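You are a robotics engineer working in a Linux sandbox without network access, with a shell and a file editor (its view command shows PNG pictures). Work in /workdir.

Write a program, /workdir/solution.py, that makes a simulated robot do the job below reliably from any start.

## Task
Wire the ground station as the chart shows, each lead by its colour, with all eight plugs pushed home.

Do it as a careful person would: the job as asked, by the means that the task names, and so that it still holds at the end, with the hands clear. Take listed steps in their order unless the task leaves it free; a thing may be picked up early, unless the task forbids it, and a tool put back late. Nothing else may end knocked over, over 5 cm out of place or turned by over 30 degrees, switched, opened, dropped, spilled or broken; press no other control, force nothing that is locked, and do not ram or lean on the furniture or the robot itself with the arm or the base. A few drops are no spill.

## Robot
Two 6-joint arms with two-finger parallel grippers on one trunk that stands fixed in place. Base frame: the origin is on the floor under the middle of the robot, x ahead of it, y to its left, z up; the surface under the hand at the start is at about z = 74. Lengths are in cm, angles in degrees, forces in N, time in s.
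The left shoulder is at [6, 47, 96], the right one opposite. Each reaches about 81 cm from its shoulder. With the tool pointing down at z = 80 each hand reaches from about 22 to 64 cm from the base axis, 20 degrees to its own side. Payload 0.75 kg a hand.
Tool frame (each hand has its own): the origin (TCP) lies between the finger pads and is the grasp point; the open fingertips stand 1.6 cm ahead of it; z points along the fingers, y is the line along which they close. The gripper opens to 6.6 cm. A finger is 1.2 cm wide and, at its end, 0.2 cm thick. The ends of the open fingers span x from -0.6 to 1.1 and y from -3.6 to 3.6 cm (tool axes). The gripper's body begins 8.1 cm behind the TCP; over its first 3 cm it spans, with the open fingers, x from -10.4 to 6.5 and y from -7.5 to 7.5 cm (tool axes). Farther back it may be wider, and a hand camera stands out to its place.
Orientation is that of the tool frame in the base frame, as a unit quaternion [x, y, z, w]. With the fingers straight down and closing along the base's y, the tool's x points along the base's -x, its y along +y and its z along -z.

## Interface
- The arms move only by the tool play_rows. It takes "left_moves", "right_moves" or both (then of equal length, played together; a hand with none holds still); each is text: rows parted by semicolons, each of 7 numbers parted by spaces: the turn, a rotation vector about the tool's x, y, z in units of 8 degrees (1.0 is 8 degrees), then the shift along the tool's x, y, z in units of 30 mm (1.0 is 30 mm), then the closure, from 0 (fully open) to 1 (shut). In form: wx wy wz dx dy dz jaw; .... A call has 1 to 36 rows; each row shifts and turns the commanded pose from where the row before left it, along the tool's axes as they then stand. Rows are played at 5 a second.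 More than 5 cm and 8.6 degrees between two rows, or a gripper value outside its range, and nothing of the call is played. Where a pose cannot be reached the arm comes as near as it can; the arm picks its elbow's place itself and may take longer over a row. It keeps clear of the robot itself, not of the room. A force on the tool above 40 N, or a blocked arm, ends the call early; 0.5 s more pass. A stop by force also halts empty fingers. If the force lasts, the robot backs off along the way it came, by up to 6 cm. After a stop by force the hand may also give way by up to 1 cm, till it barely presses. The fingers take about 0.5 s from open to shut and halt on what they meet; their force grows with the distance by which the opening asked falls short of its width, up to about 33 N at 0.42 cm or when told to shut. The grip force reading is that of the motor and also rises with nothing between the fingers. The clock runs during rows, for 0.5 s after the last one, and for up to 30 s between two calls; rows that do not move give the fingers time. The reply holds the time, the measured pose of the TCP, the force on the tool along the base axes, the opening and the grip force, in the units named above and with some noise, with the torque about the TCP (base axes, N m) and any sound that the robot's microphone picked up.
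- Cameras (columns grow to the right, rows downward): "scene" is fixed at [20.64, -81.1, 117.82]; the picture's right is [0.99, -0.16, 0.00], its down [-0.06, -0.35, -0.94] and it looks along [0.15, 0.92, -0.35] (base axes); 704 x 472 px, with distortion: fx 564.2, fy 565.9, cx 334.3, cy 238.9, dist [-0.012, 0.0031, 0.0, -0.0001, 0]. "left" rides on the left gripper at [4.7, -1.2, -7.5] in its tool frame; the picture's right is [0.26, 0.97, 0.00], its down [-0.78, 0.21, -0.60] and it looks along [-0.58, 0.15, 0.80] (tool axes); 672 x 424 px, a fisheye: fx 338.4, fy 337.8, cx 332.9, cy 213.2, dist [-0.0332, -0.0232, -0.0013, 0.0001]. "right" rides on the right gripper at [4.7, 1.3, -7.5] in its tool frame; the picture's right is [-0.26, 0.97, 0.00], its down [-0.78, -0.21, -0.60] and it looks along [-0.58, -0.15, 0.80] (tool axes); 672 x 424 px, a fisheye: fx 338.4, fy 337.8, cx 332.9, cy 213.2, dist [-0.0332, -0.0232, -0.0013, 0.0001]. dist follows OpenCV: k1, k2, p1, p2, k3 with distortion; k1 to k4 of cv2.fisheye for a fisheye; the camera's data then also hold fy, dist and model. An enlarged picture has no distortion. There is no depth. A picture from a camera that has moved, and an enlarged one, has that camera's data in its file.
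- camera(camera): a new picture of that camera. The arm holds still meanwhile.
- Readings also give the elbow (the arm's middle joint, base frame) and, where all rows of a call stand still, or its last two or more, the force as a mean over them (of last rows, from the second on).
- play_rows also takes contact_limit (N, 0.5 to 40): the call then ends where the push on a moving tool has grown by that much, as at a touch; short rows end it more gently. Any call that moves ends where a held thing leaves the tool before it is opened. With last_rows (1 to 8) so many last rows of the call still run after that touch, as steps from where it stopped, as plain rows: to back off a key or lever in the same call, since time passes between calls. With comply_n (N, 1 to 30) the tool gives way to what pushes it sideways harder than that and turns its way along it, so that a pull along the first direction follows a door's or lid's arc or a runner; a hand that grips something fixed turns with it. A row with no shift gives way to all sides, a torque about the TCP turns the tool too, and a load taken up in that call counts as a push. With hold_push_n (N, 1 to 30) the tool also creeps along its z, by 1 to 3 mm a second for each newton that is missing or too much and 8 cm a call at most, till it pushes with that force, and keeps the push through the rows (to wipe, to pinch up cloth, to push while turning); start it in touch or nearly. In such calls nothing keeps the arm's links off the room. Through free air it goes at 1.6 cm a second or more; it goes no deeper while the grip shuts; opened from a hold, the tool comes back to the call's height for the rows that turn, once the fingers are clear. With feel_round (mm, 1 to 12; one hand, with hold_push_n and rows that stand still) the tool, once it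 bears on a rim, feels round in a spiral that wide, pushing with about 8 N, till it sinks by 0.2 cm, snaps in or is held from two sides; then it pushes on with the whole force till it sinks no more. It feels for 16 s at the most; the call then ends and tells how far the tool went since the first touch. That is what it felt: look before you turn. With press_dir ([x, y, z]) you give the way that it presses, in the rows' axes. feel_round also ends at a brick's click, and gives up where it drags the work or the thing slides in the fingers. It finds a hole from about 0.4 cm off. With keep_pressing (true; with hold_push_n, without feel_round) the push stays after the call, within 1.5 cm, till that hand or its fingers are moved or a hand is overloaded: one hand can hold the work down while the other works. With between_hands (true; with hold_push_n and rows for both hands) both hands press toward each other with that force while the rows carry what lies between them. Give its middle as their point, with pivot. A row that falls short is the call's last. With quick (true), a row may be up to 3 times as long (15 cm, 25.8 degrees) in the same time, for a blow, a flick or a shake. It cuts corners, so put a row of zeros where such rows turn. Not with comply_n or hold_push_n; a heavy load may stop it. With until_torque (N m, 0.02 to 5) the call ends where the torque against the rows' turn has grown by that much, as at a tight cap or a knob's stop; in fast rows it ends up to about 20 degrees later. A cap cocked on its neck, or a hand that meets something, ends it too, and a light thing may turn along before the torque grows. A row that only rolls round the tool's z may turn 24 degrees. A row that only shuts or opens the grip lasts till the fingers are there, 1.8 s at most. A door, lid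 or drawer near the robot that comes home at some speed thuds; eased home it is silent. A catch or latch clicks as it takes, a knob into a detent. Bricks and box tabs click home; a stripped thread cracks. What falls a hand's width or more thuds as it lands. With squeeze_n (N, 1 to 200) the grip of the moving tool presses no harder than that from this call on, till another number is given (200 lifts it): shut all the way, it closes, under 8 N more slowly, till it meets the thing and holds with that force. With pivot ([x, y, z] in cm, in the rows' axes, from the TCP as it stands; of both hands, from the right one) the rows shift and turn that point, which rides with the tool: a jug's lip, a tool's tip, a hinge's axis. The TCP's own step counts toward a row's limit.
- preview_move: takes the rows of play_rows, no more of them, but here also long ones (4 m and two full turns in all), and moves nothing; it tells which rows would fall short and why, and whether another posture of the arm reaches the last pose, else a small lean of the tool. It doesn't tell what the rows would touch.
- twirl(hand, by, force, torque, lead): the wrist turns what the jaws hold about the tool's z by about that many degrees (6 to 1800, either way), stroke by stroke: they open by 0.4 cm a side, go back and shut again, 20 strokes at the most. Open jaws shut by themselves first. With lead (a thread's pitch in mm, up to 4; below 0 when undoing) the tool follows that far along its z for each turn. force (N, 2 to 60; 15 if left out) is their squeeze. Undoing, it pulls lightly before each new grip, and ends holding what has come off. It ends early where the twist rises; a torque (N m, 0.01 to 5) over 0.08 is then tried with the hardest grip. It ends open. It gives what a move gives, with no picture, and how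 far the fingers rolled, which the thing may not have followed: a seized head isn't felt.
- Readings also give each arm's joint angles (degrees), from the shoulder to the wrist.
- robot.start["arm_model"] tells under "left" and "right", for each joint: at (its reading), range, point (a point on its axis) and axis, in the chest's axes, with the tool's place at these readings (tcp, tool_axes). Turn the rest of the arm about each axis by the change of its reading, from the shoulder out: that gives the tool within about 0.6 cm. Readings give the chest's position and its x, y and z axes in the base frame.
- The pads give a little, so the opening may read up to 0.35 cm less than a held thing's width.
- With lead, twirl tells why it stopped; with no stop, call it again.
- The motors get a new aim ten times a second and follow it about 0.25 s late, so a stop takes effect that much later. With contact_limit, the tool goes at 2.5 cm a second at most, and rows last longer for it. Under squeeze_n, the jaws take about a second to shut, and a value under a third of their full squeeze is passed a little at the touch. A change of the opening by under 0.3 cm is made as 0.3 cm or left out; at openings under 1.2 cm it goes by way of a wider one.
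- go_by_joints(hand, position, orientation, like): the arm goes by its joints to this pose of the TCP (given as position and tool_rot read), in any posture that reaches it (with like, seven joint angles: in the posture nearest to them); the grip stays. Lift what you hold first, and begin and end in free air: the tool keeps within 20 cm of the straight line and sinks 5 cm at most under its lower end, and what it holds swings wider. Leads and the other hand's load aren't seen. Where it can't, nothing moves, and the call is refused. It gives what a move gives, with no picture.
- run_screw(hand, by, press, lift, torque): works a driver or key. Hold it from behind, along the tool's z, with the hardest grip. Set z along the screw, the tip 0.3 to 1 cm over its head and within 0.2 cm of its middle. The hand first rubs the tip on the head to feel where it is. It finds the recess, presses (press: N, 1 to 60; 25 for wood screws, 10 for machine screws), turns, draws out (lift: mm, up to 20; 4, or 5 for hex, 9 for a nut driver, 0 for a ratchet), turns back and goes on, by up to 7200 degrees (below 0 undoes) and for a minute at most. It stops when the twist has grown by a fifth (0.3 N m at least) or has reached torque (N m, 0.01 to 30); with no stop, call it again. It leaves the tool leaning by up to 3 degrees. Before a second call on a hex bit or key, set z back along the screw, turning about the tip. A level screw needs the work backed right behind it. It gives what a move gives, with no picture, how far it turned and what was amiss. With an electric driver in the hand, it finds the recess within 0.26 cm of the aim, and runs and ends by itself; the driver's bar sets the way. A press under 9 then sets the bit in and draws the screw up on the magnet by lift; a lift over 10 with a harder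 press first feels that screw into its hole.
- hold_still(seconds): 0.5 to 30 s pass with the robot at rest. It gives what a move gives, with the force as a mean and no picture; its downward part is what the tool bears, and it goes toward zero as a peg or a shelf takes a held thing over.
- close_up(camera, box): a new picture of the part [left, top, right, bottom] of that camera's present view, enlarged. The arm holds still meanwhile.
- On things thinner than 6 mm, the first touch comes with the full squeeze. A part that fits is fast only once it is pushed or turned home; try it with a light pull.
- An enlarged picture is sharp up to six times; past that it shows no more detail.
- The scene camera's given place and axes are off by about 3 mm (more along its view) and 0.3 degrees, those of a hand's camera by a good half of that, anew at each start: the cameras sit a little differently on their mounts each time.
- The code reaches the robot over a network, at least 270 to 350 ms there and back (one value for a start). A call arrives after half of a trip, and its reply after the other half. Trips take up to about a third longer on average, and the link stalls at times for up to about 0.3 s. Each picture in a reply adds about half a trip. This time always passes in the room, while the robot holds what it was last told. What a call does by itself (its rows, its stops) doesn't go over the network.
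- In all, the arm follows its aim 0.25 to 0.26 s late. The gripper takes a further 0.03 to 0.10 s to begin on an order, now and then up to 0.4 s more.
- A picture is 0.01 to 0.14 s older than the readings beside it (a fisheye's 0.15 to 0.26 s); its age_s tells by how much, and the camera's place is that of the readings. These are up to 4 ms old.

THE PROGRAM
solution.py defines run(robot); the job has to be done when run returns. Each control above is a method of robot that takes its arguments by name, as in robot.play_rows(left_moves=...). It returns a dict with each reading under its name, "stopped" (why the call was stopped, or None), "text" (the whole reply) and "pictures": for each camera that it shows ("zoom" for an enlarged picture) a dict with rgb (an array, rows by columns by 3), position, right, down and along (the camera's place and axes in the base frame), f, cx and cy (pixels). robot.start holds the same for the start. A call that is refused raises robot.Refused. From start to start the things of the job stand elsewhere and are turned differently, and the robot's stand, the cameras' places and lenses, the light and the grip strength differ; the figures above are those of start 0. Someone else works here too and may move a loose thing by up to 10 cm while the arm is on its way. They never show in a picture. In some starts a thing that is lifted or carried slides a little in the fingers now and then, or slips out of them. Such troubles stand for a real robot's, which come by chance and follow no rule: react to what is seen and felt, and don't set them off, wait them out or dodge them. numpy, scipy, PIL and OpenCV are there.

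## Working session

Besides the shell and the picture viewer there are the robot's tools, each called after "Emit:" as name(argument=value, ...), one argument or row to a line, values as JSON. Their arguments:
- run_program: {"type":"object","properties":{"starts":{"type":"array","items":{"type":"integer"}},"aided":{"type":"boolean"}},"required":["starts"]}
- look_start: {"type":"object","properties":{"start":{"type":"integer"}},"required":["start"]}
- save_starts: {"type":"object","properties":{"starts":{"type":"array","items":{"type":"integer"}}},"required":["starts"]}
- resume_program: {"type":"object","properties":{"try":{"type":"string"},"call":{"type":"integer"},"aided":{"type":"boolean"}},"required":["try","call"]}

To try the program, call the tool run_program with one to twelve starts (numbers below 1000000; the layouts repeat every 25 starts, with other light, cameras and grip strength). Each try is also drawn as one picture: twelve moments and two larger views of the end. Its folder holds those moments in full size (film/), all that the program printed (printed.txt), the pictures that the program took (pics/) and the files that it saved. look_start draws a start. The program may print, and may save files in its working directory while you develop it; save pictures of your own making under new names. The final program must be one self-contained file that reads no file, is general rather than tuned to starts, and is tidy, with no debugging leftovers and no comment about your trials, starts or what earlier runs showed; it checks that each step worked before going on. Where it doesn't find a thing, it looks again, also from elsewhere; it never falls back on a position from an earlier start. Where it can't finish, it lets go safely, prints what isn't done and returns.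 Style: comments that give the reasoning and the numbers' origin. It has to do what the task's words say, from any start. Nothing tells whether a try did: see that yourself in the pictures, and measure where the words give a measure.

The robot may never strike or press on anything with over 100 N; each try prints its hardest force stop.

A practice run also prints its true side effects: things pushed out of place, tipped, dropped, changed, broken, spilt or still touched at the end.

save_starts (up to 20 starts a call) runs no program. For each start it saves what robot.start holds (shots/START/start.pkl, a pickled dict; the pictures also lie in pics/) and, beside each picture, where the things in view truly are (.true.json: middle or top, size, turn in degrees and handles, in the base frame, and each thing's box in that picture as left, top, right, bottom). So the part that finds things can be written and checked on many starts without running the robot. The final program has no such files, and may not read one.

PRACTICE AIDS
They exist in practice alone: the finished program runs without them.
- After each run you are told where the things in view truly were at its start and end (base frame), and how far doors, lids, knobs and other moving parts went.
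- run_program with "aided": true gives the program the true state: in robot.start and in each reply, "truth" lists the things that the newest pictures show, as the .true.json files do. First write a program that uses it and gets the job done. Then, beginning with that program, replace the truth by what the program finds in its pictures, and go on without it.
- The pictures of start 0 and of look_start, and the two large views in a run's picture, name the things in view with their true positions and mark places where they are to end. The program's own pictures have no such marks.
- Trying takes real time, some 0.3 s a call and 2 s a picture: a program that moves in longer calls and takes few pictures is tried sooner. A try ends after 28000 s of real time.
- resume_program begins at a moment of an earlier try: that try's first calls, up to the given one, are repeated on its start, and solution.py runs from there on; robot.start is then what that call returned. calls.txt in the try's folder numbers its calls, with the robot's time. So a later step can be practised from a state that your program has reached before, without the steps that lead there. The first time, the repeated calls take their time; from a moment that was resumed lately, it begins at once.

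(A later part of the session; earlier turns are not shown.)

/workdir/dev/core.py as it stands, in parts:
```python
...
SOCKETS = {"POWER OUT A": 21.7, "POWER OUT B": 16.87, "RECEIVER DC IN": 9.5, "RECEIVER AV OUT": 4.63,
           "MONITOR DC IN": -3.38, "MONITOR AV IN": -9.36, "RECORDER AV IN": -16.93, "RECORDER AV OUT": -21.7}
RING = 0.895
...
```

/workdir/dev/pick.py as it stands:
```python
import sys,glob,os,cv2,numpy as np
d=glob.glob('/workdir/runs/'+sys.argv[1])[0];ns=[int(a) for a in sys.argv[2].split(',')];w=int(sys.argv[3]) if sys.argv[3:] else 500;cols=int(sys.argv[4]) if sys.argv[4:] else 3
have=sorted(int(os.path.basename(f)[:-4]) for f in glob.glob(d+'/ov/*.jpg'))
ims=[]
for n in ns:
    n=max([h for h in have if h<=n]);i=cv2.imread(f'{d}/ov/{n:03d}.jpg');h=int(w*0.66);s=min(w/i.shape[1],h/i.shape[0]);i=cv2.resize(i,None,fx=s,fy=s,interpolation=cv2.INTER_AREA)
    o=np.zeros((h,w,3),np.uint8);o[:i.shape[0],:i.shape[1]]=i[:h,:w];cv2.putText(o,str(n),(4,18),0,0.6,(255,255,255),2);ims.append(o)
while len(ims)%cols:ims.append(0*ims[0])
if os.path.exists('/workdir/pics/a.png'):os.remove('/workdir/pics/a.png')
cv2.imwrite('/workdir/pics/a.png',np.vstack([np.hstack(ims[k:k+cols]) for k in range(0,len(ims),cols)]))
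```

```bash
cd /workdir && cat dev/L.sh dev/lg.sh; dev/L.sh 018_start40 3 59 170 'orient|loose|order' | head -90
```

```text
#!/bin/bash
awk -F'[][]' -v a=$2 -v b=$3 '$2>=a && $2<=b' /workdir/runs/$1/log.txt | grep -vE "${5:-orient}"| sed -E 's/np.float64//; s/  +/ /g'| cut -c1-${4:-150}
#!/bin/bash
# short story of a run
grep -E "=====|FAILED|RETRY|SNAG|END|Error|thud|pop|UNWIND|gap .* (0\.[1-9][0-9]* |[1-9][0-9.]* |[-0-9.]* 0\.[0-3])" /workdir/runs/$1/log.txt | sed -E 's/\(the readings.*//; s/  +/ /g' | cut -c1-${2:-130}
[3] ===== red [-8.9 10.4] left 25 POWER OUT B
[8] plug [(73, 105), (15, 16), (12, 14)] [ 0.12 -0. -0.21 1.96 2.23 0.04]
[9] down [-3.9 6.4 3.6] [ 0.07 -0.12 -0.01]
[10] width 1.29
[14] plug [(65, 104), (18, 18), (1, 10)] [-0.06 -0.24 -0.14 -0.11 -4.86 -0.48]
[14] mouth BAD [(1, 26), (6, 40)] [ 0.03 0.06 0.07 -0. -0.06 0.02] 0.1
[16] plug [(63, 104), (18, 18), (0, 13)] [ 0.01 -0. -0.01 -0.17 -0.32 0. ]
[16] mouth BAD [(1, 21), (5, 40)] [ 0.01 0.02 0.03 -0.01 -0.03 0. ] 0.0
[16] creep [-0.89 -0.07 -0.21] [-8.8 7.3 1.8]
[17] creep [-0.74 0.04 -0.13] [-7.4 6.3 2.1]
[18] creep [-0.53 -0.01 0.01] [-7.7 7.9 2.6]
[19] creep [-0.37 -0.03 -0.03] [-8. 7.5 1.7]
[20] creep [-0.33 -0.02 -0.11] [-9. 7.4 2.2]
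[21] creep [-0.31 -0.07 -0.17] [-10. 9.3 1.5]
[22] creep [-0.26 -0.07 -0.19] [-11.9 9.3 1.1]
[23] creep [-0.26 -0.08 -0.2 ] [-11. 8.6 -0.2]
[24] AGAIN [-0.29 -0.06 -0.08]
[26] plug [(70, 105), (16, 17), (0, 8)] [ 0. -0. 0.01 -0.03 0.95 0.35]
[26] mouth BAD [(0, 9)] [-0. 0. -0. 0. 0. -0.] 0.0
[26] creep [-0.3 0.13 0.53] [-11.4 9.8 3.7]
[27] creep [-0.28 -0.03 0.25] [-12.9 10.3 3.4]
[28] creep [-0.27 -0.13 0.16] [-16.6 10.7 5. ]
[29] creep [-0.29 -0.2 0.02] [-14.2 8.1 4. ]
[30] creep [-0.3 -0.26 -0.08] [-15.6 10.1 3. ]
[31] creep [-0.29 -0.28 -0.1 ] [-13.7 8.2 4.2]
[32] creep [-0.29 -0.3 -0.11] [-18.4 10.8 3.7]
[33] creep [-0.29 -0.29 -0.13] [-18.9 11. 3.7]
[34] AGAIN [-0.52 0.55 0.57]
[36] plug [(63, 104), (18, 18), (1, 13)] [-0.01 0. -0.01 0.01 -0.95 0.05]
[36] mouth BAD [(0, 8), (0, 7)] [-0. 0. -0. 0. 0. 0.] 0.0
[36] creep [-0.28 0.65 0.08] [-19.7 13.2 4.2]
[37] creep [-0.27 0.62 -0.01] [-23.7 16.3 5.7]
[38] creep [-0.3 0.42 -0.21] [-22.4 13. 5.7]
[39] creep [-0.09 0. -0.37] [-16.5 10.6 0.1]
[39] AGAIN [ 0.28 -1.13 0.9 ]
[41] plug [(65, 104), (18, 18), (0, 10)] [-0. -0. -0.01 -0.12 0.45 0.01]
[41] mouth BAD [(0, 8)] [ 0. 0. 0. -0. -0. 0.] 0.0
[41] creep [-0.27 0.29 0.53] [-19.4 11.9 3.3]
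[42] creep [-0.28 0.1 0.36] [-19.8 12.4 4.4]
[43] creep [-0.26 -0.05 0.23] [-21.3 13.3 4.8]
[44] creep [-0.26 -0.1 0.2 ] [-23.4 14.2 7.1]
[45] creep [-0.3 -0.35 0.01] [-22.5 11.5 7.9]
[46] creep [-0.31 -0.39 -0.1 ] [-22.2 11.8 6.3]
[47] creep [-0.3 -0.43 -0.15] [-23.1 10.9 5.2]
[48] creep [-0.3 -0.46 -0.17] [-24.6 13.3 4.5]
[49] AGAIN [-0.66 0.05 0.17]
[51] plug [(69, 104), (18, 18), (0, 10)] [ 0.02 0. -0.01 -0.09 -0.28 0.08]
[51] mouth BAD [(1, 4)] [-0.15 -0.07 -0.28 0.12 0.21 -0.06] 1.0
[51] creep [-0.26 0.21 0.36] [-23.9 12.4 4.8]
[52] creep [-0.22 0.15 0.26] [-28.5 15.7 9.4]
[53] creep [-0.22 0. 0.19] [-30.2 17.1 10.8]
[54] creep [-0.26 -0.3 -0.22] [-29.4 14.6 6.5]
[55] creep [-0.26 -0.34 -0.26] [-29.6 16.4 6.5]
[56] creep [-0.26 -0.34 -0.26] [-28.4 13.5 5.5]
[57] creep [-0.26 -0.34 -0.27] [-28.6 15.1 3.8]
[58] creep [-0.25 -0.33 -0.27] [-29.3 13.4 5.2]
[59] AGAIN [-0.63 -1.18 0.39]
[59] FAILED the plug does not go in
```

```bash
cd /workdir && dev/L.sh 018_start40 0 16 200 'xxx' ; rm -f pics/a.png; python dev/pick.py 018_start40 13,14,16,26 672 2
```

```text
[0] station [50.5 -5.26 74.07] -0.1 (np.int64(280), (1.0)) (np.int64(190), np.float64(0.9595959595959596))
[3] orient ok [135. 0.99 86. 0.99] [ 0.55 -0.59 -0.03 -1.45 3.05 0.09] 2.5 sd [0.17 0.13 0.1 0.28 0.46 0.15]
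[3] loose white(-5,-26,12:0.96) white(-7,-20,12:0.98) yellow(-8,-12,-15:0.79) yellow(-6,-5,-15:0.91) red(-7,4,18:0.99) red(-9,10,18:0.97) black(-7,21,-21:0.93) black(-4,28,-21:0.88)
[3] order 26.1 red 10 ('POWER OUT B', (0.0)) [0 0 0 0 0 0 0 0] [0. 0. 0. 0. 0. 0. 0. 0.]
[3] ===== red [-8.9 10.4] left 25 POWER OUT B
[6] orient ok [90. 0.99 40. 0.89] [-0.21 -1.4 0.48 -1.51 -1.18 -1.75] 0.8 sd [0.06 0.11 0.15 0.19 0.62 0.31]
[6] loose white(-5,-26,12:0.69) white(-7,-20,12:0.69) yellow(-8,-12,-15:0.69) yellow(-6,-5,-15:0.69) red(-7,4,15:1.16) red(-9,10,18:1.10) black(-7,21,-21:0.69) black(-4,28,-21:0.69)
[8] plug [(73, 105), (15, 16), (12, 14)] [ 0.12 -0. -0.21 1.96 2.23 0.04]
[9] down [-3.9 6.4 3.6] [ 0.07 -0.12 -0.01]
[10] width 1.29
[13] orient BAD [ 3. 0.05 45. 0.82] [-0.01 -0.07 -0.02 -0.01 0.07 -0.07] 0.3 sd [0.1 0.09 0.1 0.21 0.57 0.28]
[14] plug [(65, 104), (18, 18), (1, 10)] [-0.06 -0.24 -0.14 -0.11 -4.86 -0.48]
[14] mouth BAD [(1, 26), (6, 40)] [ 0.03 0.06 0.07 -0. -0.06 0.02] 0.1
[16] plug [(63, 104), (18, 18), (0, 13)] [ 0.01 -0. -0.01 -0.17 -0.32 0. ]
[16] mouth BAD [(1, 21), (5, 40)] [ 0.01 0.02 0.03 -0.01 -0.03 0. ] 0.0
[16] creep [-0.89 -0.07 -0.21] [-8.8 7.3 1.8]
```

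View /workdir/pics/a.png

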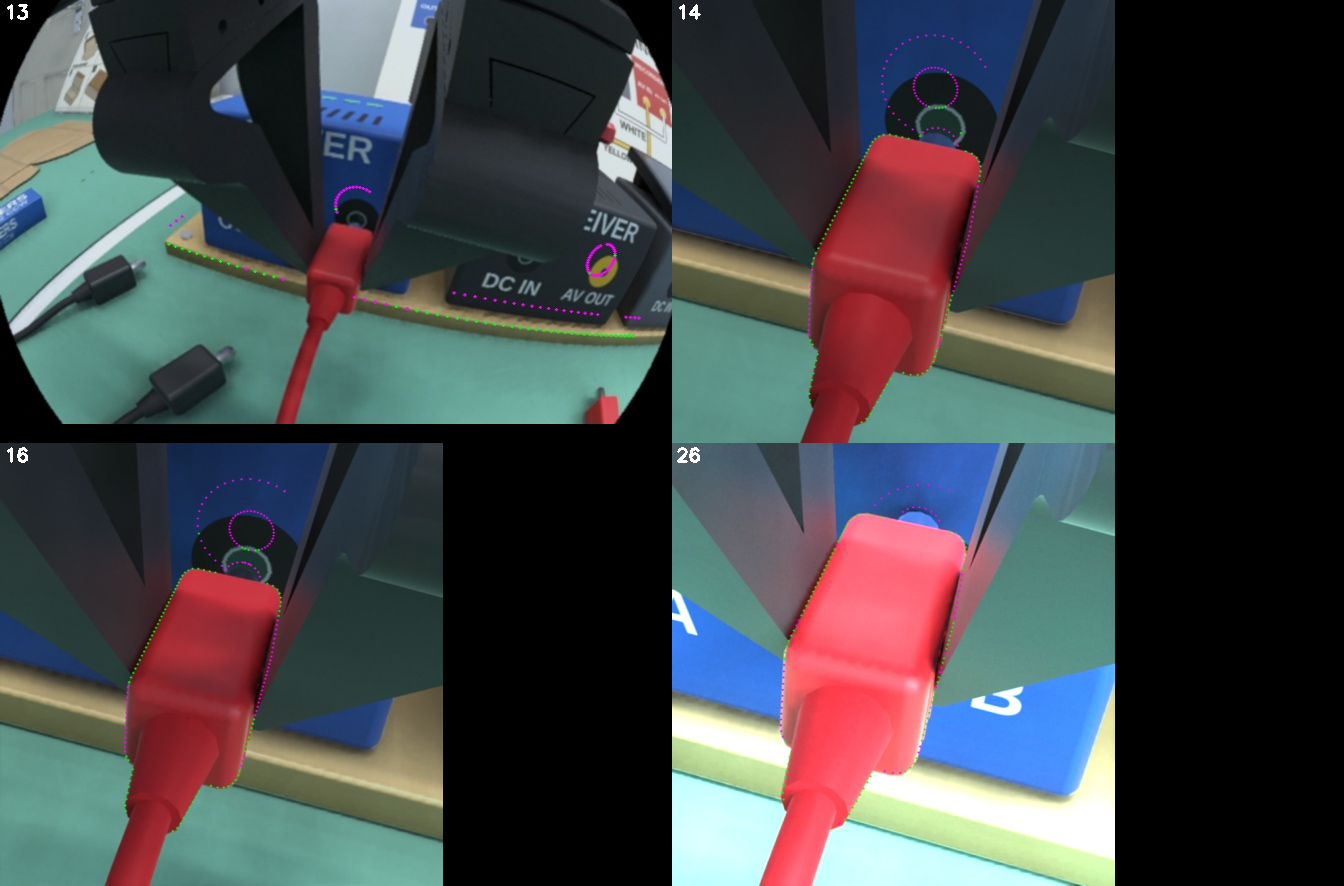

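```bash
cd /workdir && dev/L.sh 018_start7 0 50 150 'loose|order' | head -70; echo; dev/L.sh 018_start37 278 300 150 'loose|order' | head -50
```

```text
[0] station [ 55.57 -15.73 73.88] -0.2 (np.int64(280), (1.0)) (np.int64(190), np.float64(0.9595959595959596))
[3] orient ok [120. 1. 73. 0.94] [ 0.51 -0.06 -0. -1.49 2.32 -1.41] 2.3 sd [0.19 0.26 0.13 0.6 0.46 0.32]
[5] orient ok [148. 0.98 54. 1. ] [-0.03 -0.01 0.27 0.13 -0.17 -0.18] 1.4 sd [0.14 0.21 0.12 0.33 0.34 0.27]
[5] ===== black [-9.1 20.2] left 25 POWER OUT A
[8] orient BAD [ 8. 0.2 22. 0.92] [ 0.71 1.2 -1.04 -0.29 1.03 2.51] 1.1 sd [0.43 0.33 0.31 0.81 1.31 1.16]
[10] plug [(60, 104), (15, 16), (6, 13)] [ 0.26 0.22 -0.01 0.75 2.61 0.01]
[11] down [-12.8 12.7 12.2] [ 0.15 0.02 -0.38]
[12] width 1.3
[15] orient BAD [ 3. 0.07 54. 0.9 ] [ 0.96 1.96 -1.82 0.63 1.45 2.86] 1.7 sd [0.33 0.12 0.38 0.89 1.35 0.98]
[16] plug [(50, 105), (14, 14), (0, 8)] [ 0.18 0.04 0.14 0.42 -4.2 1.28]
[16] mouth BAD [(2, 16), (0, 28)] [ 0.05 0.03 0.06 -0.03 -0.05 0.05] 0.0
[18] plug [(49, 105), (14, 14), (1, 8)] [ 0.01 -0. -0.01 0.17 0.07 -0.06]
[18] mouth BAD [(1, 26), (11, 29)] [ 0.83 0.31 -0.59 -0.01 -0.26 0.09] 0.6
[18] creep [-0.94 0.02 0.11] [-10.4 9.6 2.4]
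[19] creep [-0.78 0.02 -0.01] [-9.4 8.8 1.4]
[20] creep [-0.62 -0.11 0.01] [-9.8 9.6 2. ]
[21] creep [-0.34 0.1 0.04] [-10.5 8.3 2.2]
[22] creep [-0.14 0.02 -0.07] [-10.8 9.5 1.4]
[23] creep [-0.14 -0.09 -0.17] [-12.1 10.6 2. ]
[24] creep [-0.14 -0.13 -0.18] [-12.9 9.5 2. ]
[25] creep [-0.14 -0.14 -0.2 ] [-10. 7.6 2.3]
[26] AGAIN [ 0.08 0.03 -0.01]
[28] plug [(48, 105), (13, 15), (1, 8)] [-0.01 -0. 0.02 0.23 0. -0.28]
[28] mouth BAD [] [0. 0. 0. 0. 0. 0.] 0.0
[28] creep [-0.16 0.45 0.43] [-11.6 9.7 1.7]
[29] creep [-0.15 0.3 0.25] [-13.3 11.4 2.1]
[30] creep [-0.12 0.04 -0. ] [-13.9 11.7 3.1]
[31] creep [-0.13 -0.08 -0.12] [-15.5 12. 3.3]
[32] creep [-0.12 -0.16 -0.14] [-15.1 10.6 2.5]
[33] creep [-0.12 -0.24 -0.17] [-17.2 12.9 2.3]
[33] AGAIN [-0.06 -0.46 0.32]
[35] plug [(48, 105), (13, 14), (0, 8)] [-0.01 -0. 0.01 0.07 0.12 -0.1 ]
[35] mouth BAD [] [0. 0. 0. 0. 0. 0.] 0.0
[35] creep [-0.14 0.33 0.44] [-14.6 10.9 3.5]
[36] creep [-0.13 0.16 0.23] [-15.1 10.9 2.6]
[37] creep [-0.11 -0.17 -0.02] [-16.7 12.2 3.7]
[37] AGAIN [-0.08 -0.58 0.08]
[39] plug [(47, 105), (15, 15), (3, 8)] [ 0.03 0. -0.02 -0.04 -0.64 -0.14]
[39] mouth BAD [(1, 10), (0, 7)] [ 0.02 0.01 0.01 -0. -0.01 0.02] 0.0
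[39] creep [-0.09 0.43 0.27] [-10.6 8.9 1.9]
[39] AGAIN [-0.7 -1.33 -0.06]
[41] plug [(47, 106), (15, 15), (1, 8)] [-0.04 -0.01 0.02 -0.25 0.8 -0. ]
[41] mouth BAD [(1, 22), (11, 26)] [ 1.03 0.31 -0.7 -0.11 -0.38 0.09] 0.9
[41] creep [-0.77 0.09 0.1 ] [-9.4 9.9 1.6]
[42] creep [-0.61 -0.02 0. ] [-9. 8.7 2. ]
[43] creep [-0.36 0.01 -0.01] [-10.2 9.1 1.9]
[44] creep [-0.24 0.07 0. ] [-10.1 9.4 2.5]
[45] creep [-0.16 -0.09 -0.19] [-12.8 11. 2.1]
[46] creep [-0.16 -0.13 -0.2 ] [-11.9 8.4 1.8]
[47] creep [-0.17 -0.16 -0.14] [-12.7 9.9 1.2]
[48] creep [-0.17 -0.2 -0.12] [-14.8 11.5 1.8]
[49] AGAIN [-0.05 0.52 0.16]
[49] FAILED the plug does not go in

[278] orient ok [80. 1. 60. 0.98] [-0.01 -0.03 -0.01 -0.04 -0.01 -0.09] 0.6 sd [0.09 0.09 0.09 0.12 0.18 0.13]
[278] ===== black [-18.9 1. ] right 15 MONITOR DC IN
[281] orient BAD [ 0. 0. 23. 0.92] [ 0.02 0.01 0.02 0.06 -0.02 -0.02] 0.1 sd [0.11 0.12 0.09 0.13 0.2 0.16]
[283] plug [(52, 104), (17, 19), (17, 17)] [ 0.05 0.07 -0.12 9.87 3.68 0.58]
[284] down [-0.1 1.2 2.3] [ 0.13 -0.12 0.14]
[285] width 1.29
[288] orient ok [27. 1. 47. 1.] [-0.06 0.09 0.01 0.11 0.02 -0.01] 0.9 sd [0.05 0.02 0.04 0.11 0.18 0.12]
[289] plug [(21, 104), (17, 17), (5, 14)] [ 0.16 0.03 -0.21 0.15 -2.5 0.33]
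[289] plug [(21, 107), (17, 17), (6, 16)] [ 0.2 0.02 -0.25 0.18 -3.56 0.4 ]
[289] mouth ok [(29, 29), (40, 40)] [ 0.02 0.02 0.01 0.03 -0.04 0.01] 0.3
[291] plug [(15, 104), (16, 17), (13, 13)] [-0.04 0.01 0.04 0.15 1.98 -0.33]
[291] plug [(20, 107), (18, 18), (4, 16)] [ 0.05 -0.01 -0.02 0.12 -2.09 0.27]
[291] mouth ok [(24, 24), (34, 35)] [ 0.02 0.01 -0. 0.01 -0.03 0.01] 0.1
[291] AGAIN [ 0.3 -1.98 0.33]
[293] plug [(11, 107), (19, 19), (4, 16)] [ 0.01 0. 0.02 -0.04 -1.11 0.16]
[293] plug [(23, 104), (16, 20), (6, 19)] [ 0.21 -0.1 -0.29 -0.15 -6.26 -0.58]
[293] mouth ok [(22, 22), (32, 32)] [ 0.02 -0.01 0. 0. -0.03 -0.01] 0.2
[293] AGAIN [-0.07 -6.54 -0.3 ]
[295] plug [(26, 105), (17, 20), (5, 18)] [ 0.01 -0.01 -0.07 -0.1 1.65 -0.12]
[295] plug [(27, 106), (17, 19), (8, 18)] [ 0.02 -0.01 -0.07 -0.14 3.16 -0.35]
[295] mouth ok [(24, 24), (40, 40)] [ 0.01 -0.01 -0.03 -0.02 -0.04 -0. ] 0.2
[295] AGAIN [-0.24 3.38 -0.71]
[297] plug [(31, 106), (12, 19), (3, 18)] [ 0.09 -0.01 -0.13 -0.21 -0.46 0.1 ]
[297] plug [(28, 107), (17, 17), (4, 16)] [-0.1 -0.01 -0.06 -0.19 6.81 -0.89]
[297] mouth ok [(25, 29), (40, 40)] [ 0.03 -0.02 0. -0. -0.04 -0.02] 0.3
[297] AGAIN [-0.42 6.84 -1.1 ]
[299] plug [(25, 107), (18, 18), (4, 16)] [-0.08 0.02 0.27 -0.04 -3.77 -0.16]
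[299] plug [(25, 104), (16, 21), (11, 21)] [ 0.04 0.01 0.18 -0.07 -13.14 1.37]
[299] mouth ok [(18, 18)] [-0.01 0. -0.01 -0.01 0. -0. ] 0.1
[299] AGAIN [ 0.16 -13.01 1.31]
[299] FAILED the plug does not go in
```

```bash
cd /workdir && for r in runs/018_start*; do echo $r mouthBAD $(grep -c "mouth BAD" $r/log.txt) / $(grep -c "mouth" $r/log.txt) orientBAD $(grep -c "orient BAD" $r/log.txt) / $(grep -c "orient" $r/log.txt) AGAIN $(grep -c AGAIN $r/log.txt) RETRY $(grep -c RETRY $r/log.txt) calls $(tail -1 $r/log.txt); done
```

```text
runs/018_start27 mouthBAD 0 / 16 orientBAD 0 / 48 AGAIN 0 RETRY 0 calls [360] END 8
runs/018_start29 mouthBAD 0 / 16 orientBAD 5 / 49 AGAIN 0 RETRY 0 calls [364] END 8
runs/018_start3 mouthBAD 0 / 16 orientBAD 8 / 42 AGAIN 0 RETRY 0 calls [314] END 8
runs/018_start30 mouthBAD 0 / 16 orientBAD 25 / 62 AGAIN 0 RETRY 2 calls [407] END 7
runs/018_start31 mouthBAD 0 / 16 orientBAD 8 / 42 AGAIN 0 RETRY 0 calls [302] END 8
runs/018_start33 mouthBAD 0 / 20 orientBAD 7 / 43 AGAIN 3 RETRY 1 calls [333] END 8
runs/018_start34 mouthBAD 0 / 19 orientBAD 11 / 44 AGAIN 1 RETRY 2 calls [359] END 8
runs/018_start35 mouthBAD 0 / 16 orientBAD 5 / 44 AGAIN 0 RETRY 0 calls [325] END 8
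runs/018_start37 mouthBAD 0 / 22 orientBAD 7 / 52 AGAIN 5 RETRY 0 calls [393] END 8
runs/018_start38 mouthBAD 0 / 27 orientBAD 8 / 55 AGAIN 4 RETRY 3 calls [476] END 8
runs/018_start40 mouthBAD 6 / 22 orientBAD 7 / 41 AGAIN 5 RETRY 0 calls [362] END 8
runs/018_start7 mouthBAD 6 / 29 orientBAD 7 / 53 AGAIN 8 RETRY 2 calls [438] END 8
```

```bash
cd /workdir && rm -f pics/a.png; python dev/pick.py 018_start7 8,15,16,18 672 2; cp pics/a.png pics/b.png; rm -f pics/a.png; python dev/pick.py 018_start37 283,289,291,293,297,299 440 3
```

```text
(no output)
```

View /workdir/pics/b.png

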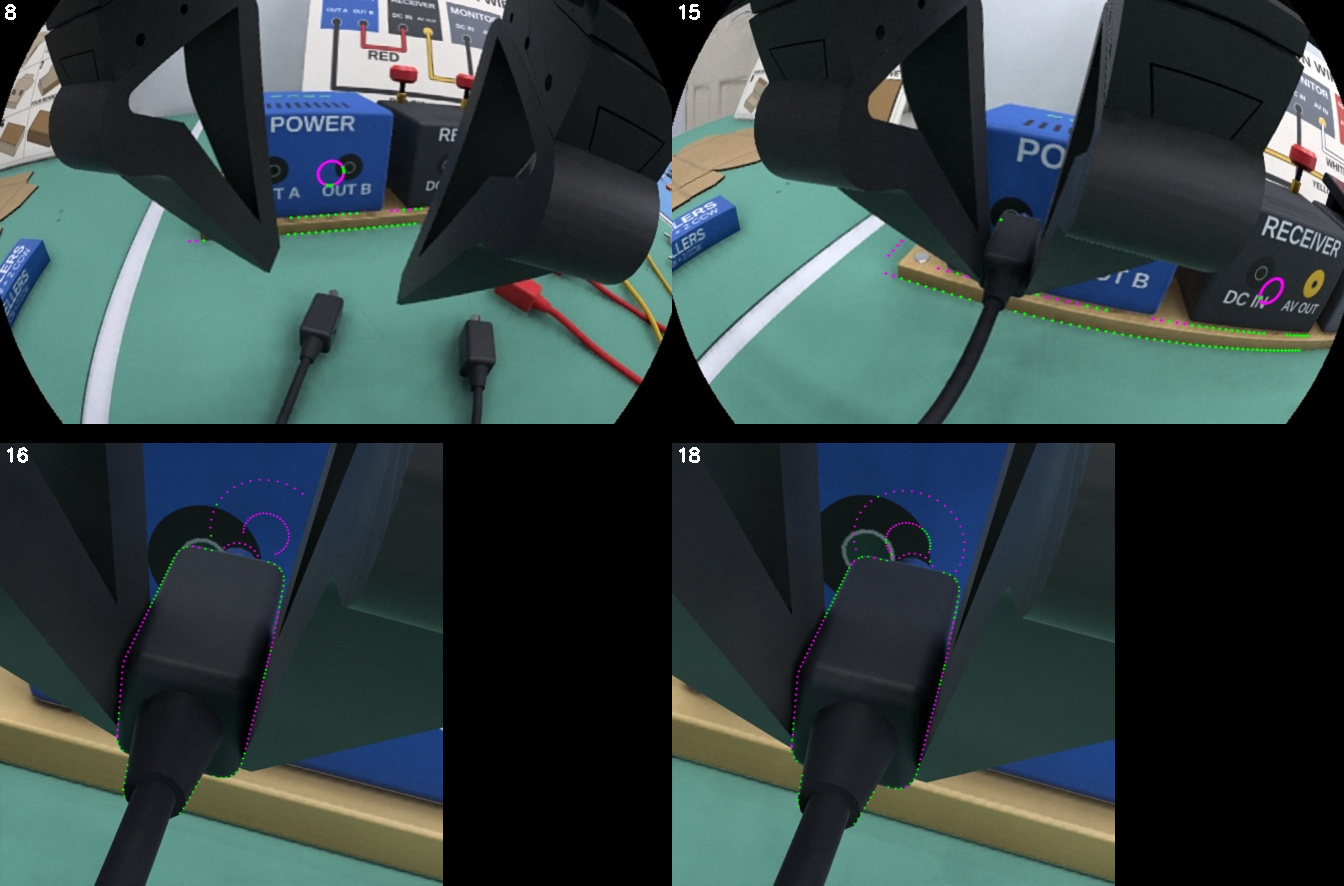

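View /workdir/pics/a.png

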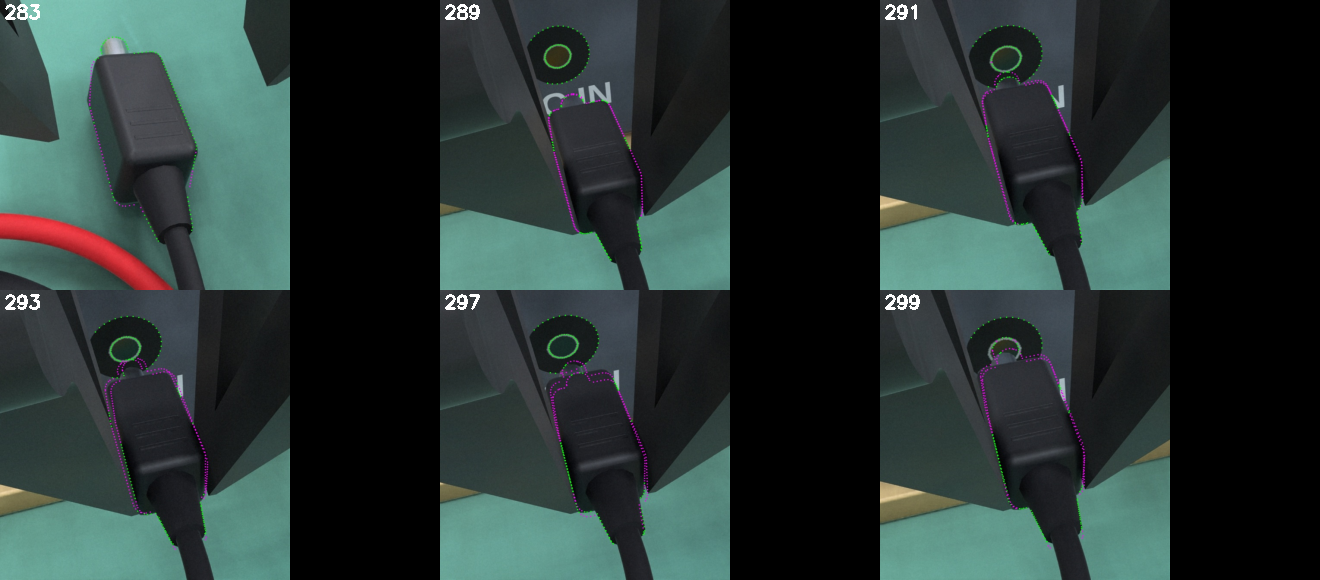

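```bash
cd /workdir && dev/L.sh 018_start40 59 80 170 'loose|order|creep|push'; rm -f pics/a.png; python dev/pick.py 018_start40 6,8 672 2
```

```text
[59] AGAIN [-0.63 -1.18 0.39]
[59] FAILED the plug does not go in
[67] orient ok [159. 0.99 55. 0.98] [ 0.58 -0.06 -0.4 0.76 -0.93 2.15] 6.3 sd [0.16 0.21 0.15 0.31 0.41 0.28]
[67] ===== red [-6.5 4.4] left 25 RECEIVER DC IN
[69] orient ok [66. 1. 48. 0.92] [-0.2 -0.17 0.12 -0.03 0.22 -0.14] 3.0 sd [0.08 0.06 0.07 0.16 0.37 0.24]
[71] plug [(90, 106), (15, 16), (14, 14)] [ 0.08 0.06 -0.12 2.05 1.77 1.05]
[72] down [-8.6 11.6 2.9] [-0.01 -0.15 0.07]
[73] width 1.29
[76] orient ok [40. 1. 66. 0.92] [ 0.02 0.04 -0.06 0.11 0.02 0.08] 0.5 sd [0.04 0.06 0.04 0.12 0.33 0.16]
[77] plug [(62, 105), (17, 17), (0, 9)] [ 0.02 0. -0.13 0.23 -3.56 -0.34]
[77] mouth ok [(32, 32)] [ 0.02 -0.04 0.01 0. 0.02 0.02] 0.3
[79] plug [(61, 104), (17, 17), (2, 8)] [-0.01 -0. 0.01 0.1 0.16 0.11]
[79] mouth ok [(33, 33)] [ 0.02 0.05 -0.02 0.02 -0.02 0.02] 0.9
```

View /workdir/pics/a.png

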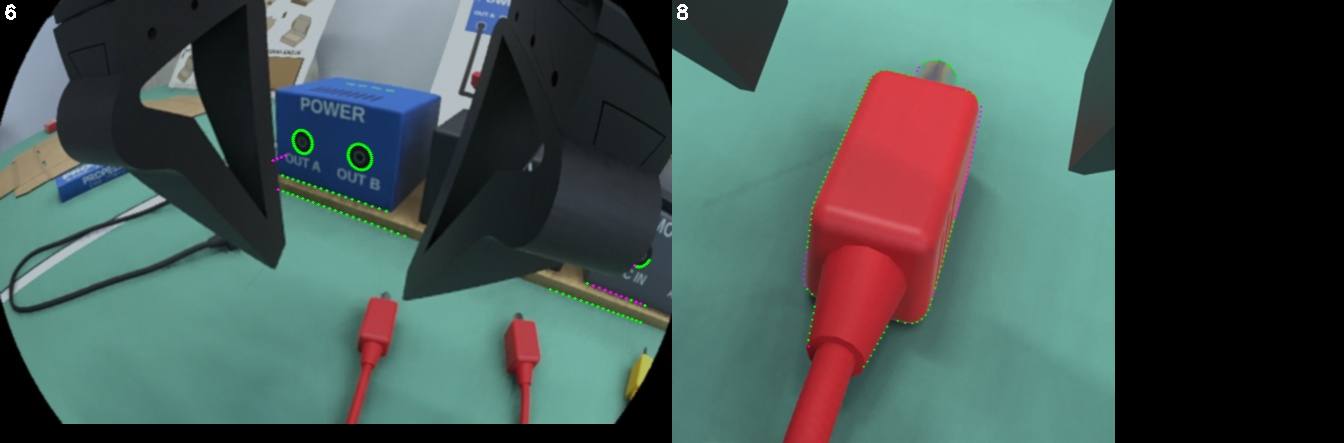

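```bash
cd /workdir && for s in "30 200 216" "30 230 240" "33 203 213" "34 226 248"; do set -- $s; echo "--- $s"; dev/L.sh 018_start$1 $2 $3 130 'loose|order|orient|mouth|down|width'; done
```

```text
--- 30 200 216
[200] creep [-0.44 0. -0.01] [ -9.9 -12.3 1.7]
[201] creep [-0.24 -0.01 0.03] [-11. -11.7 0.7]
[202] creep [0.06 0.03 0.02] [-10.7 -12.1 2.1]
[203] push 2 [ 0.44 0.01 -0.02] [1.1 3.7 0.3] [ 0. -0. 0.3] [0. 0. 0.]
[204] push 4 [0.58 0. 0.01] [-5.3 -3.3 2.1] [ 0. -0.2 0.3] [0. 0. 0.]
[205] push 6 [ 0.61 -0.02 0.01] [-16. -13.4 1.1] [-0.1 -0. 0.1] [ 0.3 -0.6 -0.5]
[206] push 8 [ 0.78 -0.01 -0.03] [-14.3 -7.8 1.6] [-0. 0. 0.3] [ 0.3 -0.6 -0.5]
[207] push 10 [ 0.91 -0.06 -0.05] [-14.9 -5.3 1.3] [ 0. -0.4 0.2] [ 0.3 -0.6 -0.5]
[208] push 12 [ 0.92 -0.06 -0.05] [-24.3 -13.5 1.9] [-0.2 -0. -0.1] [-0.5 -1.3 -0.6]
[209] push 14 [ 1. -0.04 -0.04] [-16.7 -1.2 3.8] [-0.2 -0. 0. ] [-0.5 -1.3 -0.6]
[210] push 16 [ 1.03 -0.05 -0.04] [-21.5 -5.1 3.9] [-0.2 -0. 0.1] [2. 2.2 0.3]
[211] push 18 [ 1.07 -0.08 -0.05] [-28.2 -9.8 1. ] [-0.1 -0.1 0.2] [ 2.3 3.4 -0.3]
[212] push 20 [ 1.11 -0.08 -0.06] [-25.6 -5.1 2. ] [-0.1 -0.1 0.2] [ 4.8 6.9 -0.3]
[213] push 22 [ 1.13 -0.07 -0.06] [-32.8 -12.8 1.7] [ 0.1 -0.1 -0. ] [ 4.8 6.6 -0.5]
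[214] TEXT stopped in row 2 (right hand): the force on the tool passed its limit at 40 N (the readings are from after the stop); t
[215] RETRY
[216] pull 2 [ 1.03 0.02 -0.02] [ 4.7 3.2 -3.1] [ 0. -0.1 0. ] [-4. -4.5 -2.6]
--- 30 230 240
[230] push 8 [ 0.47 -0.04 -0.01] [-16. -10.8 0.6] [-0. -0.3 0.2] [0. 0. 0.]
[231] push 10 [ 0.64 -0.04 -0.02] [-11.5 -2.3 -0.5] [-0.2 -0. 0.2] [0. 0. 0.]
[232] push 12 [ 0.82 -0.04 -0.02] [-15.2 -4.3 0.2] [ 0.2 -0.1 0.1] [0. 0. 0.]
[233] push 14 [ 0.87 -0.06 -0.03] [-23.5 -13.1 -0.2] [-0.3 0.1 -0. ] [-1.4 -2.4 -1.4]
[234] push 16 [ 0.92 -0.07 -0.04] [-16.7 0.6 2.5] [-0.2 -0. 0.1] [ 1.6 2.1 -1.5]
[235] push 18 [ 0.95 -0.08 -0.04] [-29.6 -14.2 2.1] [-0.2 -0. 0.2] [-0.9 -0.8 -1.7]
[236] push 20 [ 0.96 -0.06 -0.06] [-20.3 1.3 5.2] [-0.2 -0. 0.1] [ 2.3 4. -0.4]
[237] push 22 [ 0.96 -0.07 -0.05] [-29.3 -9.6 2.2] [-0.1 -0. 0. ] [ 2. 3.3 -0.6]
[238] TEXT stopped in row 3 (right hand): the arm was blocked; the commanded pose is now the measured one
[239] RETRY
[240] pull 2 [ 0.84 -0.01 0.01] [ 1.1 -3.1 -2.9] [-0.1 0.1 -0. ] [0. 0. 0.]
--- 33 203 213
[203] plug [(34, 107), (17, 17), (0, 8)] [ 0.01 0. -0. -0.04 -0.22 0.09]
[203] creep [-1.12 -0.16 0.03] [-7.6 12.5 2.4]
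[204] creep [-0.92 -0.12 -0.03] [-9.1 13.6 2.8]
[205] creep [-0.64 0.05 -0.02] [-7.9 11.2 2.2]
[206] creep [-0.41 -0.05 0.09] [-8.6 14.5 2.2]
[207] creep [-0.32 -0.03 0.03] [-7.4 10.1 2.3]
[208] creep [-0.08 -0.05 -0.02] [-7.9 14. 2.2]
[209] push 2 [ 0.06 -0.02 0.03] [-4.3 3.8 1.9] [-0.1 -0.1 -0.3] [0. 0. 0.]
[210] push 4 [ 0.1 -0.02 0.03] [-10.7 12. 1.3] [-0.1 -0.1 -0.3] [0. 0. 0.]
[211] push 6 [ 0.16 -0. 0.04] [-12.5 10.4 -0.3] [ 0.3 -0.1 -0.3] [0. 0. 0.]
[212] RETRY
--- 34 226 248
[226] plug [(78, 108), (12, 12), (0, 4)] [-0.11 0.01 0.11 -0.74 -1.52 -0.15]
[228] plug [(85, 108), (11, 11), (0, 2)] [-0.01 0. 0.01 -0.52 0.23 -0.18]
[228] creep [-0.97 0.12 0.13] [ -7.2 -10.1 1.8]
[229] creep [-0.89 0.08 0.01] [ -8.1 -10.3 3. ]
[230] creep [-0.65 0.1 -0.01] [ -7.8 -10.8 2.3]
[231] creep [-0.49 -0.01 -0.03] [-8.9 -9.8 2.4]
[232] creep [-0.23 0.1 0.16] [ -9.1 -10.8 2.3]
[233] creep [ 0.01 -0.03 -0.11] [ -8.4 -12.3 2.3]
[234] push 2 [ 0.04 0.08 -0.07] [-2.8 1.7 3.3] [-0.4 0.2 -0.1] [0. 0. 0.]
[235] push 4 [ 0.06 0.1 -0.07] [-1.1 6.8 4.2] [ 0.1 -0. -0.2] [0. 0. 0.]
[236] push 6 [ 0.09 0.12 -0.07] [-2.5 7.9 5. ] [ 0.2 -0.2 0.4] [0. 0. 0.]
[237] RETRY
[240] plug [(88, 108), (12, 12), (1, 3)] [-0.02 0. 0.02 0.1 -0.32 -0.72]
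[240] creep [-0.68 0.14 0.48] [ -7.8 -11.1 1. ]
[241] creep [-0.47 0.1 0.38] [-5.9 -6.8 2.7]
[242] creep [-0.32 -0.03 -0.01] [ -8.4 -11.2 2.7]
[243] creep [-0.12 0.06 0.04] [ -8.6 -11.8 1.8]
[244] push 2 [-0.01 0.02 -0.01] [-11.3 -11.1 2.9] [-0. 0.2 -0.1] [0. 0. 0.]
[245] push 4 [0.01 0.02 0.01] [-9. -6.4 0.8] [-0.1 -0.1 -0.1] [0. 0. 0.]
[246] push 6 [0.04 0.02 0. ] [-10.8 -8.5 1.1] [-0.3 -0.1 0.1] [0. 0. 0.]
[247] RETRY
```

```bash
cd /workdir && for s in 3 27 29 30 31 33 35; do echo "--- $s"; grep -E "=====|FAILED|SNAG" runs/018_start$s/log.txt | sed -E 's/===== //; s/  +/ /g; s/FAILED the /F:/; s/(POWER|RECEIVER|RECORDER|MONITOR)/\1/; s/RECEIVER/RX/; s/RECORDER/REC/; s/MONITOR/MON/; s/POWER OUT/P/; s/right/R/; s/left/L/' | cut -c1-60 | tr '\n' ';'; echo; done
```

```text
--- 3
[10] black [-11.1 20.3] L 15 P A;[43] black [-14.9 14. ] L 25 [-21. 0.];[57] red [-7.2 8.4] L 25 P B;[91] red [-4.8 1.5] R 25 RX DC IN;[124] yellow [ -6.4 -11. ] R 25 RX AV OUT;[160] white [-14.3 -22.9] R 15 REC AV OUT;[194] white [-11.1 -14.9] R 15 MON AV IN;[225] yellow [-6.6 -2.2] R 25 REC AV IN;[256] black [-18.7 3.7] R 15 MON DC IN;[258] F:plug is not where it was seen;[258] black [-16.6 4.8] L 25 MON DC IN;
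--- 27
[7] white [ -7.1 -19.6] R 25 REC AV OUT;[41] yellow [-9.6 -9.1] R 25 REC AV IN;[74] white [ -7. -12.4] R 25 MON AV IN;[105] red [-10.4 2.6] L 25 [-11. 24.];[120] yellow [-10.5 -2.2] R 25 RX AV OUT;[152] red [-6.8 8.9] L 25 RX DC IN;[185] black [-5.3 16.3] L 35 MON DC IN;[217] black [-4.9 22.4] L 25 [-9. 24.];[231] red [-10.2 17.1] L 15 P B;[235] SNAG MON DC IN 0.31 0.79;[244] F:plug had to be drawn clear first;[246] red [-8.9 21. ] L 25 [-11. 25.5];[260] red [-11.7 25.8] L 25 P B;[264] SNAG MON DC IN 0.31 2.4;[272] F:plug had to be drawn clear first;[274] black [-9.2 25.5] L 25 P A;[304] red [-15.4 24.1] L 35 P B;
--- 29
[5] red [-8.1 8.5] L 25 [-11. 19.5];[25] red [-9.9 1.7] L 25 RX DC IN;[59] yellow [-13.1 -10.1] R 35 RX AV OUT;[93] white [ -7. -17.8] R 25 MON AV IN;[127] white [ -9.3 -24.5] R 25 REC AV OUT;[157] yellow [-9.1 -3.8] R 15 REC AV IN;[189] black [-3.2 19.2] L -25 [-19. 3.];[192] F:plug is not where it was seen;[194] black [-3.2 19.3] L -25 [-19. 3.];[209] red [-10.2 18.7] L 25 P B;[241] black [-5.5 25.5] L 25 P A;[274] black [-19.6 11.5] L 35 MON DC IN;[288] F:plug had to be drawn clear first;[291] black [-19.4 6.8] L 25 [-15. 6.];[305] black [-17.5 6.9] R 15 MON DC IN;
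--- 30
[5] white [-14.1 -19.4] R 25 REC AV OUT;[40] white [ -9. -14.2] R 25 MON AV IN;[70] yellow [-10.6 0.8] R 25 REC AV IN;[105] black [-12.1 20.7] L 25 P A;[142] black [-13.2 13.1] L 25 [-17. 9.];[157] red [-2.8 10.8] L 25 [-7. 27.];[161] SNAG P A 0.3600000000000001 1.1099999999999999;[169] F:plug had to be drawn clear first;[171] red [-3.7 3.7] R 25 [-21. 9.];[186] yellow [-24. 6.6] R 25 RX AV OUT;[265] red [-6.9 14.8] L 25 P B;[311] black [-13.5 7.3] L 25 [-19. 7.5];[336] black [-17.8 6.7] R 15 MON DC IN;
--- 31
[10] white [-13.9 -15.9] R 25 MON AV IN;[43] white [-15.5 -22.7] R 25 REC AV OUT;[72] yellow [-14.8 1. ] R 25 REC AV IN;[105] yellow [-11.4 6.3] R 35 RX AV OUT;[134] black [-16.7 14.1] L 25 MON DC IN;[166] red [-3.4 13.3] L 35 RX DC IN;[198] black [-13.4 20.2] L 25 [-9. 24.];[212] red [-4.1 20.3] L 35 P B;[243] black [-11. 22.6] L 25 P A;[245] F:plug is not where it was seen;[245] black [-12.1 20.8] L 15 P A;
--- 33
[3] red [-7.1 10. ] L 25 [-9. 19.5];[18] red [-4.1 4. ] L 25 RX DC IN;[56] yellow [-5.2 -8. ] R 25 RX AV OUT;[90] white [ -7.8 -18. ] R 15 MON AV IN;[123] white [ -7.8 -24.9] R 25 REC AV OUT;[155] yellow [-7.5 -0.4] R 15 REC AV IN;[186] black [-3. 19.8] L -25 [-21. 0.];[189] F:plug is not where it was seen;[191] black [-2.7 19.9] L 25 MON DC IN;[248] red [-8.3 19.8] L 25 P B;[277] black [-6.3 25.3] L 25 P A;
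--- 35
[13] black [-4.9 17.5] L 25 [-19. 4.5];[28] red [-4. 8.8] L 25 P B;[61] red [-6.7 2.8] L 25 RX DC IN;[91] white [ -7.7 -23.5] R 15 REC AV OUT;[124] yellow [-10.3 -10.4] R 25 [-7. 0.];[138] white [ -9.4 -16.3] R 15 MON AV IN;[168] yellow [-11.6 -3.3] R 25 REC AV IN;[203] yellow [-8.3 -2.1] R 25 RX AV OUT;[234] black [-6.9 24.2] L 25 P A;[267] black [-17.5 4.6] R 15 MON DC IN;
```

```bash
cd /workdir && cat > dev/t_miss.py <<'E'
import re,sys,glob
for f in sorted(glob.glob('/workdir/runs/01[5678]_start*/log.txt')):
    last=None;out=[];views=0
    for l in open(f):
        if '] loose' in l:last=l;views+=1
        if '] order' in l and last:
            sc=[(c,float(s)) for c,s in re.findall(r'(\w+)\([^:]*:([\d.]+)\)',last)]
            if views>=5:out.append((l.split()[0],views,[(c,s) for c,s in sc if s<=0.68],len(sc)))
        if '=====' in l:views=0
    print(f.split('/')[3],out)
E
python dev/t_miss.py
```

```text
015_start0 []
015_start1 []
015_start6 []
015_start9 []
016_start0 []
016_start1 []
016_start11 []
016_start14 []
016_start18 []
016_start21 [('[16]', 6, [('white', 0.51), ('white', 0.52)], 8)]
016_start3 []
016_start7 [('[15]', 6, [], 8)]
017_start0 []
017_start1 [('[148]', 7, [('yellow', 0.64)], 4), ('[208]', 7, [], 4), ('[223]', 7, [('yellow', 0.64)], 3), ('[266]', 6, [], 3)]
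017_start11 []
017_start14 []
017_start18 []
017_start21 [('[16]', 6, [], 8)]
017_start3 [('[338]', 7, [('yellow', 0.48)], 2)]
017_start7 [('[15]', 6, [], 8), ('[333]', 7, [], 3), ('[375]', 5, [], 4)]
018_start27 []
018_start29 []
018_start3 []
018_start30 [('[311]', 7, [], 1), ('[336]', 7, [], 1)]
018_start31 []
018_start33 []
018_start34 []
018_start35 [('[13]', 5, [], 8)]
018_start37 []
018_start38 []
018_start40 []
018_start7 []
```

```bash
cd /workdir && dev/L.sh 018_start27 217 262 190 'orient|creep|push'; rm -f pics/a.png; python dev/pick.py 018_start27 233,235,246,248,260,264 448 3
```

```text
[217] loose red(-12,18,90:0.95) black(-5,22,21:0.89)
[217] order 8.2 red 18 ('POWER OUT B', (0.5)) [0. 0.] [0. 0.3]
[217] relay 6.1
[217] ===== black [-4.9 22.4] left 25 [-9. 24.]
[219] loose red(-12,18,90:0.69) black(-5,22,21:1.19)
[221] plug [(66, 104), (15, 16), (12, 14)] [ 0.08 0.02 -0.04 2.49 1.1 -1.75]
[222] down [-5.8 4.8 3.6] [-0.12 -0.16 0.1 ]
[223] width 1.29
[231] loose red(-10,17,81:0.95) black(-6,23,39:0.89)
[231] order 4.7 red 17 ('POWER OUT B', (0.5)) [0. 0.] [0. 0.2]
[231] ===== red [-10.2 17.1] left 15 POWER OUT B
[233] loose red(-10,17,78:1.17) black(-6,23,39:0.69)
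[235] plug [(46, 107), (12, 19), (5, 18)] [ 0.19 0.16 -0.09 -0.25 2.62 1.81]
[235] SNAG MONITOR DC IN 0.31 0.79
[236] down [-1. -0.1 7.9] [ 0. -0.05 -0.15]
[237] width 1.29
[237] DRAG [-11. 24.]
[244] TEXT heard: thud
[244] FAILED the plug had to be drawn clear first
[246] loose red(-9,21,54:0.99) black(-6,23,45:1.15)
[246] order 22.9 red 21 ('POWER OUT B', (2.0)) [0. 0.] [0. 1.]
[246] relay 10.4
[246] ===== red [-8.9 21. ] left 25 [-11. 25.5]
[248] loose red(-9,21,54:1.19) black(-6,23,45:1.12)
[250] plug [(90, 105), (14, 14), (0, 8)] [ 0.21 0.08 -0.13 -3.5 2.46 0.62]
[251] down [ 0.1 -1.8 4.1] [ 0.14 -0.19 -0.01]
[252] width 1.46
[260] loose red(-12,26,60:0.97) black(-10,27,57:0.83)
[260] order 2.9 red 26 ('POWER OUT B', (2.0)) [0. 0.] [0. 0.]
[260] ===== red [-11.7 25.8] left 25 POWER OUT B
[262] loose red(-12,26,60:1.19) black(-10,26,60:1.10)
```

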